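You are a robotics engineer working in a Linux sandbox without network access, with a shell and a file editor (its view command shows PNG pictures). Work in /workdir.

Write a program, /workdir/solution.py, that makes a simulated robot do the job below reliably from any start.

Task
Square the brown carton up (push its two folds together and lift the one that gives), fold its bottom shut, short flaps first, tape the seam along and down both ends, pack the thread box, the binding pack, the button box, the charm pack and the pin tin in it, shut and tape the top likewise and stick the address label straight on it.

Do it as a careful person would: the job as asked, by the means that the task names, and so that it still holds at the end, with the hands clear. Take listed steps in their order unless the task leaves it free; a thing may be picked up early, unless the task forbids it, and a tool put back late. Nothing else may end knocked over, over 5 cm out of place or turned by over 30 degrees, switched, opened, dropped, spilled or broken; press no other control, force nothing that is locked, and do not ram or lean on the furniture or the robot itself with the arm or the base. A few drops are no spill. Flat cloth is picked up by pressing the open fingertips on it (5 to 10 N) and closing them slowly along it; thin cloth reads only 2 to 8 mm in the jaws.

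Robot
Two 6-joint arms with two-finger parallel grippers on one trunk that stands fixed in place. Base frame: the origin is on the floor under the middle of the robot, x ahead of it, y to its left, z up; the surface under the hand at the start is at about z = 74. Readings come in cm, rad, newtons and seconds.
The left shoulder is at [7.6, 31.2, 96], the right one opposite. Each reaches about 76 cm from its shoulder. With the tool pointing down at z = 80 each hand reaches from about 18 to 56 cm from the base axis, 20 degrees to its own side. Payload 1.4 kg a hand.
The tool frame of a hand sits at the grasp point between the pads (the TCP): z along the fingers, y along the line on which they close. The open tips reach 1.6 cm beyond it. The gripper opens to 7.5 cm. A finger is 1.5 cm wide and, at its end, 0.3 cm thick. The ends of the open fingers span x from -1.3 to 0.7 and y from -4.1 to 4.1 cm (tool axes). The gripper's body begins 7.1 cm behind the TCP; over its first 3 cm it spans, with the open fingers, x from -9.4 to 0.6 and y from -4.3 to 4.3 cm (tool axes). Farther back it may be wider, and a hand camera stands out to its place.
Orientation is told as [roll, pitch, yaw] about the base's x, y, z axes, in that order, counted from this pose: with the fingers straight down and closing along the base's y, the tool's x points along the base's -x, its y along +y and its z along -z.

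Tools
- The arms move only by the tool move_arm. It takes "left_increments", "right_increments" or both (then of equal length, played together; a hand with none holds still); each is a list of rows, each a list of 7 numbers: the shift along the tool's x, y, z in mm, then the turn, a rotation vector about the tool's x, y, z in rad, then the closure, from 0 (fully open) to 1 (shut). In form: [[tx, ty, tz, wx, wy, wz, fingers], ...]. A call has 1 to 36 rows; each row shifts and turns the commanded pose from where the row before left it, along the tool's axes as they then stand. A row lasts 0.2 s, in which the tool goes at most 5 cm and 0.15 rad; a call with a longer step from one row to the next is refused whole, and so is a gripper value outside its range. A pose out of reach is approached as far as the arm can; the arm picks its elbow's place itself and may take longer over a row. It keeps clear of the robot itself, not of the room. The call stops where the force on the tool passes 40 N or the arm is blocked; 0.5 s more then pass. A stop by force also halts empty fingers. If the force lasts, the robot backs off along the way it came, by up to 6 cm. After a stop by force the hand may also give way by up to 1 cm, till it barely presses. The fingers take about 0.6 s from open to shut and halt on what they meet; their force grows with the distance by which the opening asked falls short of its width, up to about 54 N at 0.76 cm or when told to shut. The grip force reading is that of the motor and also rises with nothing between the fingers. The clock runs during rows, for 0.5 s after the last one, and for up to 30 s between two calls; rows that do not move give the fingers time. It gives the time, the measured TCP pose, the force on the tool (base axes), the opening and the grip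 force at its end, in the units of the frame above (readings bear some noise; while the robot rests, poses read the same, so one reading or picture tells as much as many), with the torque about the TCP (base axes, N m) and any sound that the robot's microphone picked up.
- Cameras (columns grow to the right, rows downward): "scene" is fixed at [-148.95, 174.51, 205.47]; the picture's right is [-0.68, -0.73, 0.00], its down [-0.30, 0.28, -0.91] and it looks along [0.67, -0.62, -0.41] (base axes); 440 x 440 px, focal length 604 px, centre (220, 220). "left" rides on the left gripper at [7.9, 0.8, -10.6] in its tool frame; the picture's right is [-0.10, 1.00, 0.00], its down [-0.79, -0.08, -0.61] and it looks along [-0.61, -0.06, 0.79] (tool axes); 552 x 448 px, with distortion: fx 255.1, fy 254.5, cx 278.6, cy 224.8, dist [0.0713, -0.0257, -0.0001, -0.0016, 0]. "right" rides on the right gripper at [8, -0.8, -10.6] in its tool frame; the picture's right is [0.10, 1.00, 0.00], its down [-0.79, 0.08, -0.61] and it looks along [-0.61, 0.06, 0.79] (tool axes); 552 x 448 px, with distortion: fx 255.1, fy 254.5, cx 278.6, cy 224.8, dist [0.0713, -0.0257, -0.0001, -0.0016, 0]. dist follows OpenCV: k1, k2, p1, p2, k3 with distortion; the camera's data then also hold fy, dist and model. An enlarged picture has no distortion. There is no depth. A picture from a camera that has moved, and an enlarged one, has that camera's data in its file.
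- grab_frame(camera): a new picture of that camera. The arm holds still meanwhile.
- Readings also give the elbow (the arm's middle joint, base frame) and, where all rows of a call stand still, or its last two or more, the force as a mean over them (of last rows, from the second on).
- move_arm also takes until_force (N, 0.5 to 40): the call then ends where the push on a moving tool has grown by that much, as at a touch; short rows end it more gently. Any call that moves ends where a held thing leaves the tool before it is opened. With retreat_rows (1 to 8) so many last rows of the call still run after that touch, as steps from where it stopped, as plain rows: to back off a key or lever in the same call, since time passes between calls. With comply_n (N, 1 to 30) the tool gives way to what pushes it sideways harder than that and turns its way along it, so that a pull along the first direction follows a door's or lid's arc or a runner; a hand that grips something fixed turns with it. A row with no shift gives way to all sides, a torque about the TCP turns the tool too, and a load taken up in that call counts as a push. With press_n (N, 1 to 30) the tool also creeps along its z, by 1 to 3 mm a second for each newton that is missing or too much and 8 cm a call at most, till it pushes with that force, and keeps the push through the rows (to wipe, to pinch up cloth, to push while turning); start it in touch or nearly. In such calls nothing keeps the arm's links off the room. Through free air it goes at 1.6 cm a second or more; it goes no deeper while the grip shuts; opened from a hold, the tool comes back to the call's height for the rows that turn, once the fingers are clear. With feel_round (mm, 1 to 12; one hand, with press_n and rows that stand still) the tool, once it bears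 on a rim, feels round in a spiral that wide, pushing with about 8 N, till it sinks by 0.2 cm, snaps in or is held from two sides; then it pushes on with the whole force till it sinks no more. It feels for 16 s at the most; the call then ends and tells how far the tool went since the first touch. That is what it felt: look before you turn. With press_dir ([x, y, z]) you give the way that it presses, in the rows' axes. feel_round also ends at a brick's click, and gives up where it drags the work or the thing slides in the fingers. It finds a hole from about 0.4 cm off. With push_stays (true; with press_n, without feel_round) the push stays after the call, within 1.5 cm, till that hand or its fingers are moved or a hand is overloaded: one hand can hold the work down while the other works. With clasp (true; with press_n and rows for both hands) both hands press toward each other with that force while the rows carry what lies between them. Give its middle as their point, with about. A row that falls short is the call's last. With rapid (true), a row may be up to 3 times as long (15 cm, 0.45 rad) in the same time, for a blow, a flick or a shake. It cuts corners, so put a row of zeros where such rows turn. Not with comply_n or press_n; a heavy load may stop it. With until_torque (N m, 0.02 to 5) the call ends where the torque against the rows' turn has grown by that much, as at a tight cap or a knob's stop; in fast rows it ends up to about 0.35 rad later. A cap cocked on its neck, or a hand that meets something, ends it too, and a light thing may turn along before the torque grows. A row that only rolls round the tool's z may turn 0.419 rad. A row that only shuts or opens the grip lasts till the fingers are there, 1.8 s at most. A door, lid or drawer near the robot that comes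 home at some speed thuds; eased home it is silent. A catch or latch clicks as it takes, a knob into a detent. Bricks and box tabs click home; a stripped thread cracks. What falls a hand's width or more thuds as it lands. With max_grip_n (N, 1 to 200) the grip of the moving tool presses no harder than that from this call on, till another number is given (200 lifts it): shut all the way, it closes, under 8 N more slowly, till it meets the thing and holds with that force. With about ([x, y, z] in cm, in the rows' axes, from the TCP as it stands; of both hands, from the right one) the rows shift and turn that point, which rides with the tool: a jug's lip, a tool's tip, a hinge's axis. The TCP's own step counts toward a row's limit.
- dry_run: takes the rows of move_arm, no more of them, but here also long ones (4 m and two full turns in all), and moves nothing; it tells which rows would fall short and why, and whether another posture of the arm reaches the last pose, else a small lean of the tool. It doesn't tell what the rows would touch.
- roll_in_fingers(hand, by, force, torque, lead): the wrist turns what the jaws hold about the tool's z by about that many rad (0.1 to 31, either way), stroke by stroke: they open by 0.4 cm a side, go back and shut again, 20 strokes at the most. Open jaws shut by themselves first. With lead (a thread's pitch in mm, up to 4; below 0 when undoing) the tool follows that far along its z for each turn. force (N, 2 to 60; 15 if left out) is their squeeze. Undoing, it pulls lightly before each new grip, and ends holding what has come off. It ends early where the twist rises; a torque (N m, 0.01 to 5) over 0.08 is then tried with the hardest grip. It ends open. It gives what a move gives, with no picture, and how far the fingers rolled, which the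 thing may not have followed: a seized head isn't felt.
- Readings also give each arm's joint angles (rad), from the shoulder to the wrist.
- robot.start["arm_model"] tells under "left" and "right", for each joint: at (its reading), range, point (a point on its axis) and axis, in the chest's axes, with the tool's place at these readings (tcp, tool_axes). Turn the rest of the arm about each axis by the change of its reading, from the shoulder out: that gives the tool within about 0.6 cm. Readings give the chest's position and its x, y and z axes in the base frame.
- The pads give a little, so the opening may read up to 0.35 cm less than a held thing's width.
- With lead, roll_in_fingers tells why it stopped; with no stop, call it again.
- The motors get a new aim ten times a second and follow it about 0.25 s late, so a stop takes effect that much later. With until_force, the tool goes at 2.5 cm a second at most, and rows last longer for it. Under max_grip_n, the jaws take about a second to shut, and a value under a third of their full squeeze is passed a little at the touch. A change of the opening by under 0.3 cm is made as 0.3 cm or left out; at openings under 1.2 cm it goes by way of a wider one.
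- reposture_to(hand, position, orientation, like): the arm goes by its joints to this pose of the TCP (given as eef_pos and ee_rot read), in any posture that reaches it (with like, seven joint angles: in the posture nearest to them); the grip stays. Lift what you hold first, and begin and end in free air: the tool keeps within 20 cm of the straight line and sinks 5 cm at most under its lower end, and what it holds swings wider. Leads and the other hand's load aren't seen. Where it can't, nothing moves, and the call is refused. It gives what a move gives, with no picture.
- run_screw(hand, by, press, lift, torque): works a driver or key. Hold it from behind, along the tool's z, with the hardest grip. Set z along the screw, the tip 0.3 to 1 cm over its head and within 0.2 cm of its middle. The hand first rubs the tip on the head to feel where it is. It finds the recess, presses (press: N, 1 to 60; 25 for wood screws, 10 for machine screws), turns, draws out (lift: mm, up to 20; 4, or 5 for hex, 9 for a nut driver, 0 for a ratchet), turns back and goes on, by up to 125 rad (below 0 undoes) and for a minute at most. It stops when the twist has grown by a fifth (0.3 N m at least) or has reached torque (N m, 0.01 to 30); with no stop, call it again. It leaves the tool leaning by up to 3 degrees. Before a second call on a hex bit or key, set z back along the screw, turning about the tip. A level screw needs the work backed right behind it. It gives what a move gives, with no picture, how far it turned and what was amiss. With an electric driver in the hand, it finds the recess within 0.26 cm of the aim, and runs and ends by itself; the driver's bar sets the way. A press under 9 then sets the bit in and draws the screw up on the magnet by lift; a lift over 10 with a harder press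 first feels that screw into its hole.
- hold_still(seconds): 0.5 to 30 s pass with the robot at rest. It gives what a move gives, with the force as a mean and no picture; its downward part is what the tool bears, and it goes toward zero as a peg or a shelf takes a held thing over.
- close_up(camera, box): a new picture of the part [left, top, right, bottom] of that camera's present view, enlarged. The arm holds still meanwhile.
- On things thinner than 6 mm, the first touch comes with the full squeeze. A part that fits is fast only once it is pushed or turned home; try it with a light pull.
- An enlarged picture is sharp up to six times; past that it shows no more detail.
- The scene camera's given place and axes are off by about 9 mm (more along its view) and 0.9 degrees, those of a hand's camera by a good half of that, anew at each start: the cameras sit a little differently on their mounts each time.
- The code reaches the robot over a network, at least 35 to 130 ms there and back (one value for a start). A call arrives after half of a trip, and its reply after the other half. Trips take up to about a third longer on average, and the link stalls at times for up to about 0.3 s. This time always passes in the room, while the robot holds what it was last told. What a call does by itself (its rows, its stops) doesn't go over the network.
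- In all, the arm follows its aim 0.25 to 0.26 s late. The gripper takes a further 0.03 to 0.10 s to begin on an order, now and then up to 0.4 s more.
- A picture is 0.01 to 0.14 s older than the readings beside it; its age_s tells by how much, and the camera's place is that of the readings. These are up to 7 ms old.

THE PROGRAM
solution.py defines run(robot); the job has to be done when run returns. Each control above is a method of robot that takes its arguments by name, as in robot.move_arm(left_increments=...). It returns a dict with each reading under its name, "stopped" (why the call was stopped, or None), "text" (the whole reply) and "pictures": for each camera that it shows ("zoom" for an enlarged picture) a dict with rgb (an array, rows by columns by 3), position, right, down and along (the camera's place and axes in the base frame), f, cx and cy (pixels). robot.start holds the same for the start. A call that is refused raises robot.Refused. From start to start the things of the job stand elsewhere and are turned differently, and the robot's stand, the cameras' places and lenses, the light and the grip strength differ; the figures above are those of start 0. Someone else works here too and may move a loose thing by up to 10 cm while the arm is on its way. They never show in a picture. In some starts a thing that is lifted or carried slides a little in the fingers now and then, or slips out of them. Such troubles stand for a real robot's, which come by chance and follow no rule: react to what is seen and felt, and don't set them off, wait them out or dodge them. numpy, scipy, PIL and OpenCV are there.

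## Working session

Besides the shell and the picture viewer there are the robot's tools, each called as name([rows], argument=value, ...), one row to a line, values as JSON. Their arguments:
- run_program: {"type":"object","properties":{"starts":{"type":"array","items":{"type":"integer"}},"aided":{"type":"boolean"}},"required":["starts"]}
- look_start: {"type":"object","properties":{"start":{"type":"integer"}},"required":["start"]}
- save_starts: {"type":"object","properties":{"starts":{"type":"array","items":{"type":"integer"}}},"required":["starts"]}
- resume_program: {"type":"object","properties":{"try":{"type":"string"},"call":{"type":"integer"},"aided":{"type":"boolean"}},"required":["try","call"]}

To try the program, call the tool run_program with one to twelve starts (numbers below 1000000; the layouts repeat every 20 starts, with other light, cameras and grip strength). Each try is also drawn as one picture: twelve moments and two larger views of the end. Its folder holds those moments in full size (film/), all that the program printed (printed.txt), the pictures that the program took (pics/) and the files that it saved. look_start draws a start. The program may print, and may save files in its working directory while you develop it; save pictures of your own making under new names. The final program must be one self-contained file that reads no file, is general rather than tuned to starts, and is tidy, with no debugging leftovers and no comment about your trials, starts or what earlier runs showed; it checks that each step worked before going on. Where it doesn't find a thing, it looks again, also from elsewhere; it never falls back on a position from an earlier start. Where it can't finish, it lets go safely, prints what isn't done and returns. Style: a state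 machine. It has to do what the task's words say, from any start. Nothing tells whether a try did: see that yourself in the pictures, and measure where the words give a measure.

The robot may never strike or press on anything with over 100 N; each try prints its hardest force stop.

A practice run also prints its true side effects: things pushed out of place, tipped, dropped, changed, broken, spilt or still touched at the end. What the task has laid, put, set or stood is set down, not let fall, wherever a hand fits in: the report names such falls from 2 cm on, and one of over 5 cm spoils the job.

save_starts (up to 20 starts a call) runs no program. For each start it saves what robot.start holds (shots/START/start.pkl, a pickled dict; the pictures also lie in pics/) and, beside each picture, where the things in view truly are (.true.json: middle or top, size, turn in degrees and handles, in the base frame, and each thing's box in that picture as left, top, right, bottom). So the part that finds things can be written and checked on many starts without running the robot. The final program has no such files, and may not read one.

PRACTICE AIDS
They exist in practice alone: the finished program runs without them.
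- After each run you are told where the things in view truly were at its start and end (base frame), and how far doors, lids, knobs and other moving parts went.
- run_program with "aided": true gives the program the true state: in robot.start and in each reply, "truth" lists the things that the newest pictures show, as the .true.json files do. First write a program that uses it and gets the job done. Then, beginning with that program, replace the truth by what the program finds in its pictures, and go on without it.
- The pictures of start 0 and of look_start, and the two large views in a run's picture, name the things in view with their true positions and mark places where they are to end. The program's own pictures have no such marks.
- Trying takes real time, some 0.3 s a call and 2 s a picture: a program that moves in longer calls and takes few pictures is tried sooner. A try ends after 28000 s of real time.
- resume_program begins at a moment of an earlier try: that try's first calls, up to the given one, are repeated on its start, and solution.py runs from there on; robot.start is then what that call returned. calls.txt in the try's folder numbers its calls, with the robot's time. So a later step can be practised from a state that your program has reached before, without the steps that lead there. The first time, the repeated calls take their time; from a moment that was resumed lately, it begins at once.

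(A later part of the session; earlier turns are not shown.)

View /workdir/v/a.png

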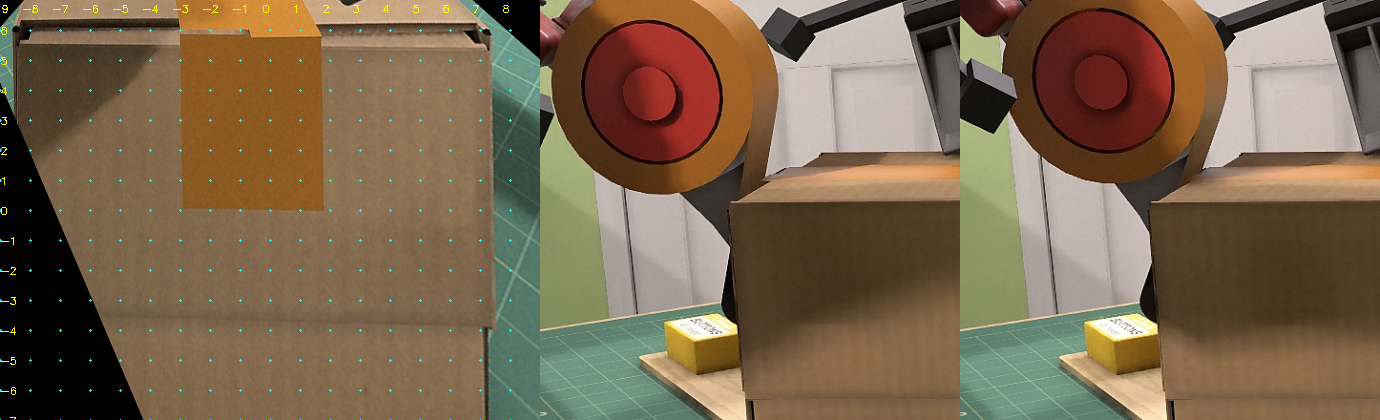

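```bash
cd /workdir; ls src exp tools; wc -l src/* exp/common.py exp/dev.py
```

```text
exp:
common.py
core0.py
dev.py
e1.py
e10.py
e11.py
e12.py
e13.py
e14.py
e15.py
e16.py
e17.py
e18.py
e19.py
e2.py
e20.py
e21.py
e22.py
e3.py
e4.py
e5.py
e6.py
e7.py
e8.py
e9.py
fitcal.py
fitcal2.py
grid0.py
kin0.py
s1.py
s10.py
s11.py
s12.py
s13.py
s14.py
s2.py
s3.py
s4.py
s5.py
s9.py

src:
10_base.py
20_arm.py
25_space.py
30_view.py
40_rig.py
60_steps.py
62_gun.py

tools:
b.sh
build.py
clear.py
dry.py
last.sh
leg.py
lib.py
mont.py
ortho.py
  109 src/10_base.py
  146 src/20_arm.py
   64 src/25_space.py
  209 src/30_view.py
  182 src/40_rig.py
   50 src/60_steps.py
   25 src/62_gun.py
  199 exp/common.py
   61 exp/dev.py
 1045 total
```

```bash
cd /workdir; cat src/10_base.py src/20_arm.py
```

```text
"""Squares up a flat carton, tapes its bottom, packs it, tapes its top and labels it.

Lengths are in cm, forces in N, angles in degrees where a name says so and else in rad.
Poses are 4 x 4 matrices in the base frame.
"""
from functools import lru_cache

import cv2
import numpy as np
from scipy import ndimage
from scipy.optimize import least_squares
from scipy.spatial.distance import cdist
from scipy.spatial.transform import Rotation

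TABLE = 74.0                       # height of the mat
SQUARE = 2.54                      # side of a square of the mat's grid
X, Y, Z = np.eye(3)
DOWN = np.diag([-1.0, 1.0, -1.0])  # tool axes with the fingers straight down
JAW = 7.5                          # widest opening
TIP = 1.6                          # how far the fingertips reach beyond the TCP
FINGERTIP = np.array([-0.3, 0.0, TIP])


class Trouble(Exception):
    """A step did not come out as it should."""


# ---------------------------------------------------------------- geometry

def unit(v):
    v = np.asarray(v, float)
    return v / np.linalg.norm(v, axis=-1, keepdims=True)


def turn(vector):
    """Rotation matrix of a rotation vector."""
    return cv2.Rodrigues(np.asarray(vector, float))[0]


def turn_vector(matrix):
    return Rotation.from_matrix(matrix).as_rotvec()


def about(axis, degrees):
    return turn(np.asarray(axis, float) * np.radians(degrees))


def pose(position=(0, 0, 0), axes=np.eye(3)):
    matrix = np.eye(4)
    matrix[:3, :3] = axes
    matrix[:3, 3] = position
    return matrix


def inverse(matrix):
    return pose(-matrix[:3, :3].T @ matrix[:3, 3], matrix[:3, :3].T)


def apply(matrix, points):
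    return np.asarray(points, float) @ matrix[:3, :3].T + matrix[:3, 3]


def shifted(matrix, offset):
    return pose(matrix[:3, 3] + offset, matrix[:3, :3])


def mix(a, b, share):
    return np.asarray(a, float) * (1 - share) + np.asarray(b, float) * share


def between(a, b, share, point=(0, 0, 0)):
    """The pose that lies a share of the way from a to b, if one of its points goes straight."""
    rotation = a[:3, :3] @ turn(share * turn_vector(a[:3, :3].T @ b[:3, :3]))
    return tool_at(mix(apply(a, point), apply(b, point), share), rotation, point)


def gap(a, b):
    """Distance and angle between two poses."""
    return (np.linalg.norm(a[:3, 3] - b[:3, 3]),
            np.linalg.norm(turn_vector(a[:3, :3].T @ b[:3, :3])))


def flat_pose(x, y, z, yaw):
    return pose((x, y, z), about(Z, yaw))


def heading(matrix):
    """Direction of a pose's x axis in degrees."""
    return np.degrees(np.arctan2(matrix[1, 0], matrix[0, 0]))


def wrap(value, period=360.0):
    return (value + period / 2) % period - period / 2


def hand_axes(yaw=0.0, pitch=0.0, roll=0.0):
    """Fingers down, leant to the left by roll and forward by pitch, then turned by yaw."""
    return about(Z, yaw) @ about(Y, -pitch) @ about(X, roll) @ DOWN


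def tool_at(point, axes, tool_point=(0, 0, 0)):
    """The tool pose that brings a point of the tool to a point of the room."""
    return pose(np.asarray(point, float) - axes @ np.asarray(tool_point, float), axes)


def nearest_rotation(matrix):
    u, _, vt = np.linalg.svd(matrix)
    return u @ vt


# ---------------------------------------------------------------- one arm

JOINTS = [0, 1, 3, 4, 5, 6]                                 # the readings that are real joints
STIFFNESS = np.array([80.0, 80.0, 80.0, 10.0, 10.0, 10.0])  # of the motors, N m / rad
FLEX = np.radians([0.0, 0.05, 0.1, 0.35, 0.5, 0.0])         # bending that no reading shows, per N m
LINK_MASS = np.array([0.3, 1.3, 0.9, 0.4, 0.4, 0.65])
UPPER_ARM, FOREARM, FOREARM_KINK, WRIST = 26.4, 25.22, 0.2402, 7.39
LEAST_BEND = 0.25                                           # keeps the elbow short of straight
WRIST_TO_TCP = np.array([4.4, 0.0, 16.66])


class Arm:
    """Kinematics of one arm, with the errors of its joint readings and of its camera's mount."""

    def __init__(self, name, start):
        model = start["arm_model"][name]
        chest = np.array(start["chest position"], float)
        self.name = name
        self.side = 1 if name == "left" else -1
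        self.home_angles = np.array(model["at"])[JOINTS]
        self.limits = np.array(model["range"])[JOINTS]
        self.limits[2, 0] = FOREARM_KINK + LEAST_BEND
        self.points = np.array(model["point"])[JOINTS] + chest
        self.axes = unit(np.array(model["axis"])[JOINTS])
        self.home = pose(np.array(model["tcp"]) + chest, nearest_rotation(np.array(model["tool_axes"]).T))
        self.base = np.array([*self.points[0, :2], self.points[1, 2]])
        self.offsets = np.zeros(6)
        self.mount = np.zeros(6)
        self.load = None               # weight (N) and centre (tool frame) of what the hand carries
        self.cargo = np.zeros((0, 4))  # spheres that cover it
        self.flex = FLEX
        self.push, self.point = np.zeros(3), FINGERTIP
        self.take(start)
        self.command = self.read
        self.goal = self.now()
        self.closure = float(np.clip(1 - self.opening / JAW, 0, 1))

    def take(self, reply):
        name = self.name
        self.angles = np.array(reply[name + "_joint angles"])[JOINTS]
        axes = Rotation.from_euler("xyz", reply[name + "_ee_rot"]).as_matrix() @ DOWN
        self.read = pose(reply[name + "_eef_pos"], axes)
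        self.opening = reply[name + "_opening"]
        self.force = np.array(reply.get(name + "_mean force", reply[name + "_wrist_force"]))

    def chain(self, angles):
        """Tool pose, and a point and the direction of each joint's axis."""
        moved = np.eye(4)
        points, axes = [], []
        for point, axis, change in zip(self.points, self.axes, angles - self.home_angles):
            points.append(apply(moved, point))
            axes.append(moved[:3, :3] @ axis)
            rotation = turn(axis * change)
            moved = moved @ pose(point - rotation @ point, rotation)
        return moved @ self.home, np.array(points), np.array(axes)

    def solve(self, tool):
        """Joint angles for a tool pose, and their least distance from a limit (below 0: out of reach)."""
        wrist = apply(tool, -WRIST_TO_TCP) - self.base
        azimuth = np.arctan2(wrist[1], wrist[0])
        axes = turn(-azimuth * Z) @ tool[:3, :3]
        lean = np.arcsin(np.clip(axes[1, 2], -1, 1))
        dip = wrap(np.arctan2(axes[0, 2], axes[2, 2]) - 2.4, 2 * np.pi) + 2.4
        out = np.hypot(wrist[0], wrist[1]) - 2.0 - WRIST * np.sin(dip)
        up = wrist[2] - WRIST * np.cos(dip)
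        cosine = (out ** 2 + up ** 2 - UPPER_ARM ** 2 - FOREARM ** 2) / (2 * UPPER_ARM * FOREARM)
        bend = np.arccos(np.clip(cosine, -1, np.cos(LEAST_BEND)))
        shoulder = np.arctan2(out, up) - np.arctan2(FOREARM * np.sin(bend), UPPER_ARM + FOREARM * np.cos(bend))
        elbow = bend + FOREARM_KINK
        rest = (turn((dip - np.pi) * Y) @ turn(lean * X) @ DOWN).T @ axes
        angles = np.array([-self.side * azimuth, shoulder, elbow, dip - shoulder - elbow,
                           np.pi / 2 + self.side * lean, -self.side * np.arctan2(rest[1, 0], rest[0, 0])])
        angles[2] -= max(cosine - np.cos(LEAST_BEND), 0) / np.sin(LEAST_BEND)
        read = angles - self.offsets
        return angles, min(np.min(read - self.limits[:, 0]), np.min(self.limits[:, 1] - read))

    def within(self, angles, margin):
        """The nearest true joint angles whose readings keep a margin from their limits."""
        return np.clip(angles - self.offsets, *(self.limits + (margin, -margin)).T) + self.offsets

    @staticmethod
    def torques(points, axes, at, force):
        return np.einsum("ij,ij->i", axes, np.cross(at - points, force)) / 100

    def load_torques(self, tool, points, axes):
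        if self.load is None:
            return np.zeros(6)
        weight, centre = self.load
        return self.torques(points, axes, apply(tool, centre), -weight * Z)

    def sag(self, tool, points, axes):
        """How far each joint bends under the arm's own weight and its load."""
        centres = [points[0], points[1:3].mean(0), points[2:4].mean(0), points[4], points[5],
                   apply(tool, (-4, 0, -8))]
        total = self.load_torques(tool, points, axes)
        for link, (mass, centre) in enumerate(zip(LINK_MASS, centres)):
            total[:link + 1] += self.torques(points, axes, centre, -9.81 * mass * Z)[:link + 1]
        return self.flex * total

    def changed(self, tool, angles, change):
        """The tool pose after a small change of the joint angles."""
        return self.chain(angles + change)[0] @ inverse(self.chain(angles)[0]) @ tool

    def now(self):
        """Where the tool truly is."""
        tool, points, axes = self.chain(self.angles)
        bent = self.sag(tool, points, axes) - self.flex * self.torques(points, axes, apply(tool, self.point), self.push)
        return self.changed(self.read, self.angles, self.offsets + bent)

    def effort(self, shift):
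        """The further push that would shift the working point so."""
        tool, points, axes = self.chain(self.angles)
        levers = np.cross(axes, apply(tool, self.point) - points)
        give = levers.T @ (levers * (1 / STIFFNESS + self.flex)[:, None]) / 100
        return np.linalg.solve(give, shift)

    def miss(self):
        return apply(self.goal, self.point) - apply(self.now(), self.point)

    def eased(self, tool, point, margin=0.06):
        """A pose turned about one of its points as little as keeps the joints a margin from their limits."""
        at = apply(tool, point)
        for _ in range(8):
            angles = self.solve(tool)[0]
            excess = self.within(angles, margin) - angles
            bound = np.abs(excess) > 2e-3
            if not bound.any():
                break
            tried = [self.solve(tool_at(at, turn(0.005 * axis) @ tool[:3, :3], point))[0] for axis in (X, Y, Z)]
            step = np.linalg.lstsq((tried - angles).T[bound] / 0.005, excess[bound], rcond=0.02)[0]
            tool = tool_at(at, turn(step / max(1, np.linalg.norm(step) / 0.1)) @ tool[:3, :3], point)
        return tool

    def aim(self, tool, force, point):
        """The command under which the tool rests at a pose while one of its points pushes with a force."""
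        tool = self.eased(tool, point)
        angles, room = self.solve(tool)
        if room < 0:
            raise Trouble("the %s hand cannot reach %s" % (self.name, tool[:3, 3].round(1)))
        reached, points, axes = self.chain(angles)
        pushing = self.torques(points, axes, apply(reached, point), force)
        change = (pushing - self.load_torques(reached, points, axes)) / STIFFNESS
        change += self.flex * pushing - self.sag(reached, points, axes)
        return self.changed(tool, angles, self.within(angles + change, 0.015) - self.offsets - angles)
```

```bash
cd /workdir; cat src/25_space.py src/40_rig.py src/60_steps.py src/62_gun.py
```

```text
# ---------------------------------------------------------------- room to move

def beads(start, end, radius, count):
    """A row of spheres (x, y, z, radius)."""
    return np.c_[np.linspace(start, end, count), np.full(count, radius)]


def carried(matrix, spheres):
    return np.c_[apply(matrix, spheres[:, :3]), spheres[:, 3]]


def block(frame, size, centre=(0, 0, 0)):
    """A box: its pose and half its size."""
    return frame @ pose(centre), np.asarray(size, float) / 2


@lru_cache(maxsize=None)
def hand_spheres(side, opening):
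    rows = [beads((-4.4, 0, -12), (-4.4, 0, -17), 3.3, 3), beads((-1, 0, -13), (6, 0.6 * side, -11), 0.6, 3),
            [(8, 0.8 * side, -10.6, 1.8)]]
    rows += [beads((-7.6, y, -8.4), (-1.0, y, -8.4), 1.6, 3) for y in (-2.8, 0, 2.8)]
    for up, front, thickness in ((0.3, -0.9, 0.3), (1.5, -2.1, 0.6), (3, -3.4, 0.9), (5, -5.4, 1.4), (7, -9.4, 1.8)):
        for sign in (-1, 1):
            y = sign * (opening / 2 + thickness - 0.3)
            rows.append(beads((0.3, y, TIP - up), (front + 0.3, y, TIP - up), 0.3, 2 + int(-front / 2.5)))
    return np.vstack(rows)


def body(arm, tool, opening):
    """Spheres that cover an arm and what it carries, or None where it cannot take the pose."""
    angles, room = arm.solve(tool)
    if room < 0.02:
        return None
    outward = turn(-arm.side * angles[0] * Z) @ X
    upper, fore, ahead = (outward * np.sin(dip) + Z * np.cos(dip) for dip in np.cumsum(angles[1:4]))
    across = np.cross(Z, outward)
    back = np.cross(ahead, across)
    elbow = arm.base + 2 * outward + UPPER_ARM * upper
    knuckle = apply(tool, -WRIST_TO_TCP)
    wrist = knuckle - WRIST * ahead
    hand = np.vstack([hand_spheres(arm.side, round(opening, 1)), arm.cargo])
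    return np.vstack([carried(tool, hand), beads(knuckle + 4 * back, knuckle + 6.5 * back, 3.2, 2),
                      beads(wrist, wrist + 4 * back + 3 * ahead, 3.4, 2), beads(wrist - 23 * fore, wrist, 3.8, 7),
                      beads(elbow - 1.5 * across, elbow + 1.5 * across, 4.4, 2),
                      beads(elbow, (elbow + arm.base) / 2, 4.0, 4)])


def distance_to_blocks(spheres, blocks):
    frames, halves = np.array([b[0] for b in blocks]), np.array([b[1] for b in blocks])
    beyond = np.abs((spheres[None, :, :3] - frames[:, None, :3, 3]) @ frames[:, :3, :3]) - halves[:, None]
    outside = np.linalg.norm(np.maximum(beyond, 0), axis=2) + np.minimum(beyond.max(2), 0)
    return (outside - spheres[:, 3]).min()


def distance_between(a, b):
    return (cdist(a[:, :3], b[:, :3]) - a[:, 3:] - b[:, 3]).min()


FURNITURE = [block(np.eye(4), (80, 200, 20), (63, 0, TABLE - 10)),              # table
             block(np.eye(4), (34, 80, 20), (0, 0, 76)),                        # stand that bears the arms
             block(np.eye(4), (10, 10, 80), (0, 0, 130)),                       # mast
             block(pose((66, 0, TABLE), about(Y, 20)), (20, 44, 34), (10, 0, 17))]  # instruction board

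# ---------------------------------------------------------------- moving

class Way:
    """A waypoint: tool pose, opening of the jaws (None: as it is), and the push of the tool's working point."""

    def __init__(self, tool, opening=None, push=(0, 0, 0), point=FINGERTIP):
        self.tool, self.opening, self.push, self.point = tool, opening, np.asarray(push, float), point


def rest_pose(arm):
    return pose((30, 48 * arm.side, 98), hand_axes(0, 10, 0))


class Rig:
    """Both arms and the cameras, in true coordinates."""

    def __init__(self, robot):
        self.robot = robot
        self.left, self.right = self.arms = Arm("left", robot.start), Arm("right", robot.start)
        self.calibration = Calibration(self.arms)
        self.things = {}               # the blocks that cover each thing on the table
        self.random = np.random.default_rng(0)

    def take(self, reply):
        for arm in self.arms:
            arm.take(reply)
        return reply

    def rows(self, arm, ways, counts):
        """The rows that lead an arm through its waypoints, and the state after each."""
        rows, states = [], []
        command, goal, push, closure = arm.command, arm.goal, arm.push, arm.closure
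        for way, count in zip(ways, counts):
            target = closure if way.opening is None else float(np.clip(1 - way.opening / JAW, 0, 1))
            for share in np.arange(1, count + 1) / count:
                tool, pushing = between(goal, way.tool, share, way.point), mix(push, way.push, share)
                aimed = arm.aim(tool, pushing, way.point)
                distance, angle = gap(command, aimed)
                if distance > 4.9 or angle > 0.148:
                    aimed = between(command, aimed, min(4.9 / (distance + 1e-9), 0.148 / (angle + 1e-9)))
                step = inverse(command) @ aimed
                fingers = closure + share * (target - closure)
                rows.append([float(v) for v in (*step[:3, 3] * 10, *turn_vector(step[:3, :3]), fingers)])
                command = aimed
                states.append((command, tool, pushing, fingers))
            goal, push, closure = way.tool, way.push, target
        return rows, states

    def move(self, paths, speed=15.0, spin=35.0, rest=0, **options):
        """Leads the arms through their waypoints together, at so many cm and degrees a second."""
        paths = {arm: [w if isinstance(w, Way) else Way(w) for w in (p if isinstance(p, list) else [p])]
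                 for arm, p in paths.items()}
        length = max(len(ways) for ways in paths.values())
        counts = np.ones(length, int)
        for arm, ways in paths.items():
            ways += [ways[-1]] * (length - len(ways) + rest)
            goal, aimed = arm.goal, arm.command
            for index, way in enumerate(ways[:length]):
                following = arm.aim(way.tool, way.push, way.point)
                distance, angle = np.maximum(gap(goal, way.tool), gap(aimed, following))
                needed = max(distance / speed, np.degrees(angle) / spin) / 0.2
                counts[index] = max(counts[index], int(np.ceil(needed - 0.05)))
                goal, aimed = way.tool, following
        counts = [*counts, *[1] * rest]
        plans = {arm: self.rows(arm, ways, counts) for arm, ways in paths.items()}
        total = sum(counts)
        for first in range(0, total, 36):
            last = min(first + 36, total)
            rows = {arm.name + "_increments": plan[0][first:last] for arm, plan in plans.items()}
            reply = self.take(self.robot.move_arm(**rows, **options))
            for arm, plan in plans.items():
                arm.command, arm.goal, arm.push, arm.closure = plan[1][last - 1]
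                arm.point = paths[arm][-1].point
            if reply["stopped"] or "out of reach" in reply["text"]:
                for arm in plans:
                    arm.command, arm.goal, arm.push = arm.read, arm.now(), np.zeros(3)
                raise Trouble("an arm was stopped: " + (reply["stopped"] or "out of reach"))
        return reply

    def insist(self, steps, most=6.0, within=0.4, tries=2, **options):
        """Leads the arms through steps and pushes harder, by so many newtons at most, where they fall behind."""
        extra = {arm: np.zeros(3) for arm in self.arms}
        for step in steps:
            for _ in range(tries):
                self.move({arm: Way(way.tool, way.opening, way.push + extra[arm], way.point)
                           for arm, way in step.items()}, **options)
                for arm in step:
                    more = extra[arm] + 0.8 * arm.effort(arm.miss())
                    extra[arm] = more / max(1, np.linalg.norm(more) / most)
                if max(np.linalg.norm(arm.miss()) for arm in step) < within:
                    break

    def other(self, arm):
        return self.right if arm is self.left else self.left

    def clearance(self, arm, tool, opening, skip=()):
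        """How far an arm at a pose stays from everything, the other arm included."""
        spheres = body(arm, tool, opening)
        if spheres is None:
            return -10.0
        blocks = FURNITURE + [b for name, blocks in self.things.items() if name not in skip for b in blocks]
        least = distance_to_blocks(spheres, blocks)
        other = self.other(arm)
        others = body(other, other.eased(other.goal, other.point), JAW * (1 - other.closure))
        return least if others is None else min(least, distance_between(spheres, others) - 1.0)

    def route(self, arm, goal, opening, margin=2.0):
        """Tool poses that lead an arm round everything to a goal, or None."""
        if self.clearance(arm, goal, opening) < -1.0:
            return None
        ends = [arm.goal, goal]
        start, end = (arm.within(arm.solve(tool)[0], 0.03) for tool in ends)
        rooms = [self.clearance(arm, tool, opening) for tool in ends]

        def leg(a, b):
            count = 1 + int(max(np.abs(b - a) * (20, 20, 18, 11, 9, 7)))
            tools = [arm.chain(a + (b - a) * share)[0] for share in np.arange(1, count + 1) / count]
            for index in self.random.permutation(count):
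                tool = tools[index]
                near = [max(room, -1.0) - 0.4 + 0.15 * gap(tool, at)[0] for room, at in zip(rooms, ends)]
                if self.clearance(arm, tool, opening) < min(margin, *near):
                    return None
            return tools

        def lifted(tool, spread):
            offset = self.random.normal(size=3) * spread + Z * self.random.uniform(0, 3 * spread)
            angles, room = arm.solve(shifted(tool, offset - tool[:3, 2] * self.random.uniform(0, 2 * spread)))
            return arm.within(angles, 0.1)

        direct = leg(start, end)
        if direct is not None:
            return direct[:-1] + [goal]
        trees = [[(start, [])], [(end, [])]]
        for attempt in range(240):
            tree, facing = trees[attempt % 2], trees[1 - attempt % 2]
            origin, way = tree[self.random.integers(len(tree)) if attempt % 4 > 1 else 0]
            via = lifted(arm.chain(origin)[0], 2.0 + attempt / 40)
            if attempt > 20 and attempt % 3 == 0:
                via = via + self.random.uniform(0, 0.6) * (arm.home_angles * (0, 1, 1, 1, 1, 0) - via)
            out = leg(origin, via)
            if out is None:
                continue
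            tree.append((via, way + out))
            for meeting, rest in sorted(facing, key=lambda node: np.abs(node[0] - via).max())[:3]:
                across = leg(via, meeting)
                if across is not None:
                    tools = way + out + across[:-1] + rest[::-1]
                    return (tools if attempt % 2 == 0 else tools[::-1]) + [goal]
        return None

    def travel(self, arm, way, speed):
        """Takes one arm through free air to a waypoint, if there is a way."""
        opening = JAW * (1 - arm.closure)
        arm.goal = arm.eased(arm.goal, arm.point)
        tools = self.route(arm, arm.eased(way.tool, way.point),
                           arm.opening if len(arm.cargo) else max(opening, way.opening or 0.0))
        if tools is not None:
            self.move({arm: [Way(tool) for tool in tools[:-1]] + [way]}, speed=speed, spin=42)
        return tools is not None

    def go(self, goals, speed=25.0):
        """Takes the arms to their waypoints one after the other; one that is in the way steps aside."""
        waiting = {arm: way if isinstance(way, Way) else Way(way) for arm, way in goals.items()}
        aside = list(waiting)[1:]
        while waiting:
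            done = next((arm for arm, way in waiting.items() if self.travel(arm, way, speed)), None)
            if done is not None:
                del waiting[done]
            elif not aside or not self.travel(aside[0], Way(rest_pose(aside.pop())), speed):
                raise Trouble("no free way for the %s hand" % next(iter(waiting)).name)

    def grip(self, openings, **options):
        """Sets the jaws and gives them time."""
        ways = {arm: Way(arm.goal, opening, arm.push, arm.point) for arm, opening in openings.items()}
        return self.move(ways, rest=3, **options)

    def look(self, arm):
        view = View(self.robot.grab_frame(camera=arm.name)["pictures"][arm.name])
        self.calibration.place(arm, view)
        return view



# ---------------------------------------------------------------- the carton

LENGTH, WIDTH, HEIGHT = 23.7, 16.7, 10.1   # outside of the walls
CARD, FLAP = 0.35, 8.0
SHORT_HINGE, LONG_HINGE = 4.7, 5.1         # above the middle of the walls
LID = LONG_HINGE + CARD                    # outer face of the shut flaps
STATION = (44.0, -8.8, 145.0)              # where and how turned the carton is worked on


def lean_axes(frame, along=0.0, across=0.0, yaw=0.0):
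    """Fingers down, with the wrist leant toward the frame's x by along and toward its y by across."""
    return frame[:3, :3] @ about(X, -across) @ about(Y, along) @ about(Z, yaw) @ DOWN


def flap_block(frame, outward, up, degrees, length):
    """A flap on the wall that faces outward, bent inward by so many degrees."""
    short = abs(outward[0]) > 0.5
    hinge = outward * ((LENGTH if short else WIDTH) - CARD) / 2 + up * (SHORT_HINGE if short else LONG_HINGE)
    along = up * np.cos(np.radians(degrees)) - outward * np.sin(np.radians(degrees))
    edge = np.cross(outward, up)
    return block(frame @ pose(hinge, np.array([along, edge, np.cross(along, edge)]).T),
                 (FLAP, length, CARD), (FLAP / 2, 0, 0))


def carton_blocks(frame, short=0.0, long=0.0, under=0.0):
    """Walls and flaps of the squared carton; the frame's z points out of the end that is worked on."""
    blocks = []
    for sign in (-1, 1):
        blocks += [block(frame, (CARD, WIDTH, HEIGHT), sign * X * (LENGTH - CARD) / 2),
                   block(frame, (LENGTH, CARD, HEIGHT), sign * Y * (WIDTH - CARD) / 2)]
        for up, short_bend, long_bend in ((Z, short, long), (-Z, under, under)):
            blocks += [flap_block(frame, sign * X, up, short_bend, WIDTH - 1),
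                       flap_block(frame, sign * Y, up, long_bend, LENGTH - 1)]
    return blocks


def level(frame):
    """The level frame at the same place with the same heading."""
    return flat_pose(*frame[:3, 3], heading(frame))


def touch(frame, point, axes, force=(0, 0, 0), opening=None):
    """A waypoint with the fingertips at a point of a frame, pushing with a force in its axes."""
    return Way(tool_at(apply(frame, point), axes, FINGERTIP), opening, frame[:3, :3] @ force)


def together(steps):
    return {arm: [step[arm] for step in steps] for arm in steps[0]}


# ---------------------------------------------------------------- the tape gun

# Its frame lies in its middle, with x toward the roller and z up while it lies on its side.
ROLLER, ROLLER_RADIUS = np.array([14.15, -5.05, 0.0]), 1.2
GUN_WEIGHT, GUN_BALANCE = 4.3, np.array([2.5, 0.5, 0.0])
GUN_SIZE = (30.7, 12.5, 5.8)
FOREHAND = pose((-5.6, -1.75, -0.2), hand_axes(0, 25, 0))     # the grip that reaches it where it lies
BACKHAND = pose((-5.0, -1.75, -0.7), hand_axes(180, -6, 0))   # the grip that can tape
GUN_SPHERES = np.vstack(
    [beads((-14.3, -1.75, z), (-3, -1.75, z), 1.2, 6) for z in (-0.7, 0.7)]
    + [[(3.6 + 4.4 * np.cos(a), 0.9 + 4.4 * np.sin(a), z, 1.0) for a in np.arange(0, 6.28, 0.63)] for z in (-1.9, 1.9)]
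    + [beads((-4, -2.7, -2.6), (11, -4.6, -2.6), 0.3, 6), beads(ROLLER - 1.7 * Z, ROLLER + 1.7 * Z, ROLLER_RADIUS, 3)])


def gun_blocks(frame):
    return [block(frame, (13, 2.2, 3.8), (-8.9, -1.75, 0)), block(frame, (10.7, 10.7, 5.8), (3.6, 0.9, 0)),
            block(frame, (7, 5, 5.8), (12, -3.8, 0))]


def gun_over(carton, along, height, tilt):
    """The gun's pose with its roller in the plane of the seam and its handle raised by tilt degrees."""
    axes = about(Y, -tilt) @ np.array([-X, Z, Y]).T
    return carton @ tool_at((along, 0, height), axes, ROLLER)
```

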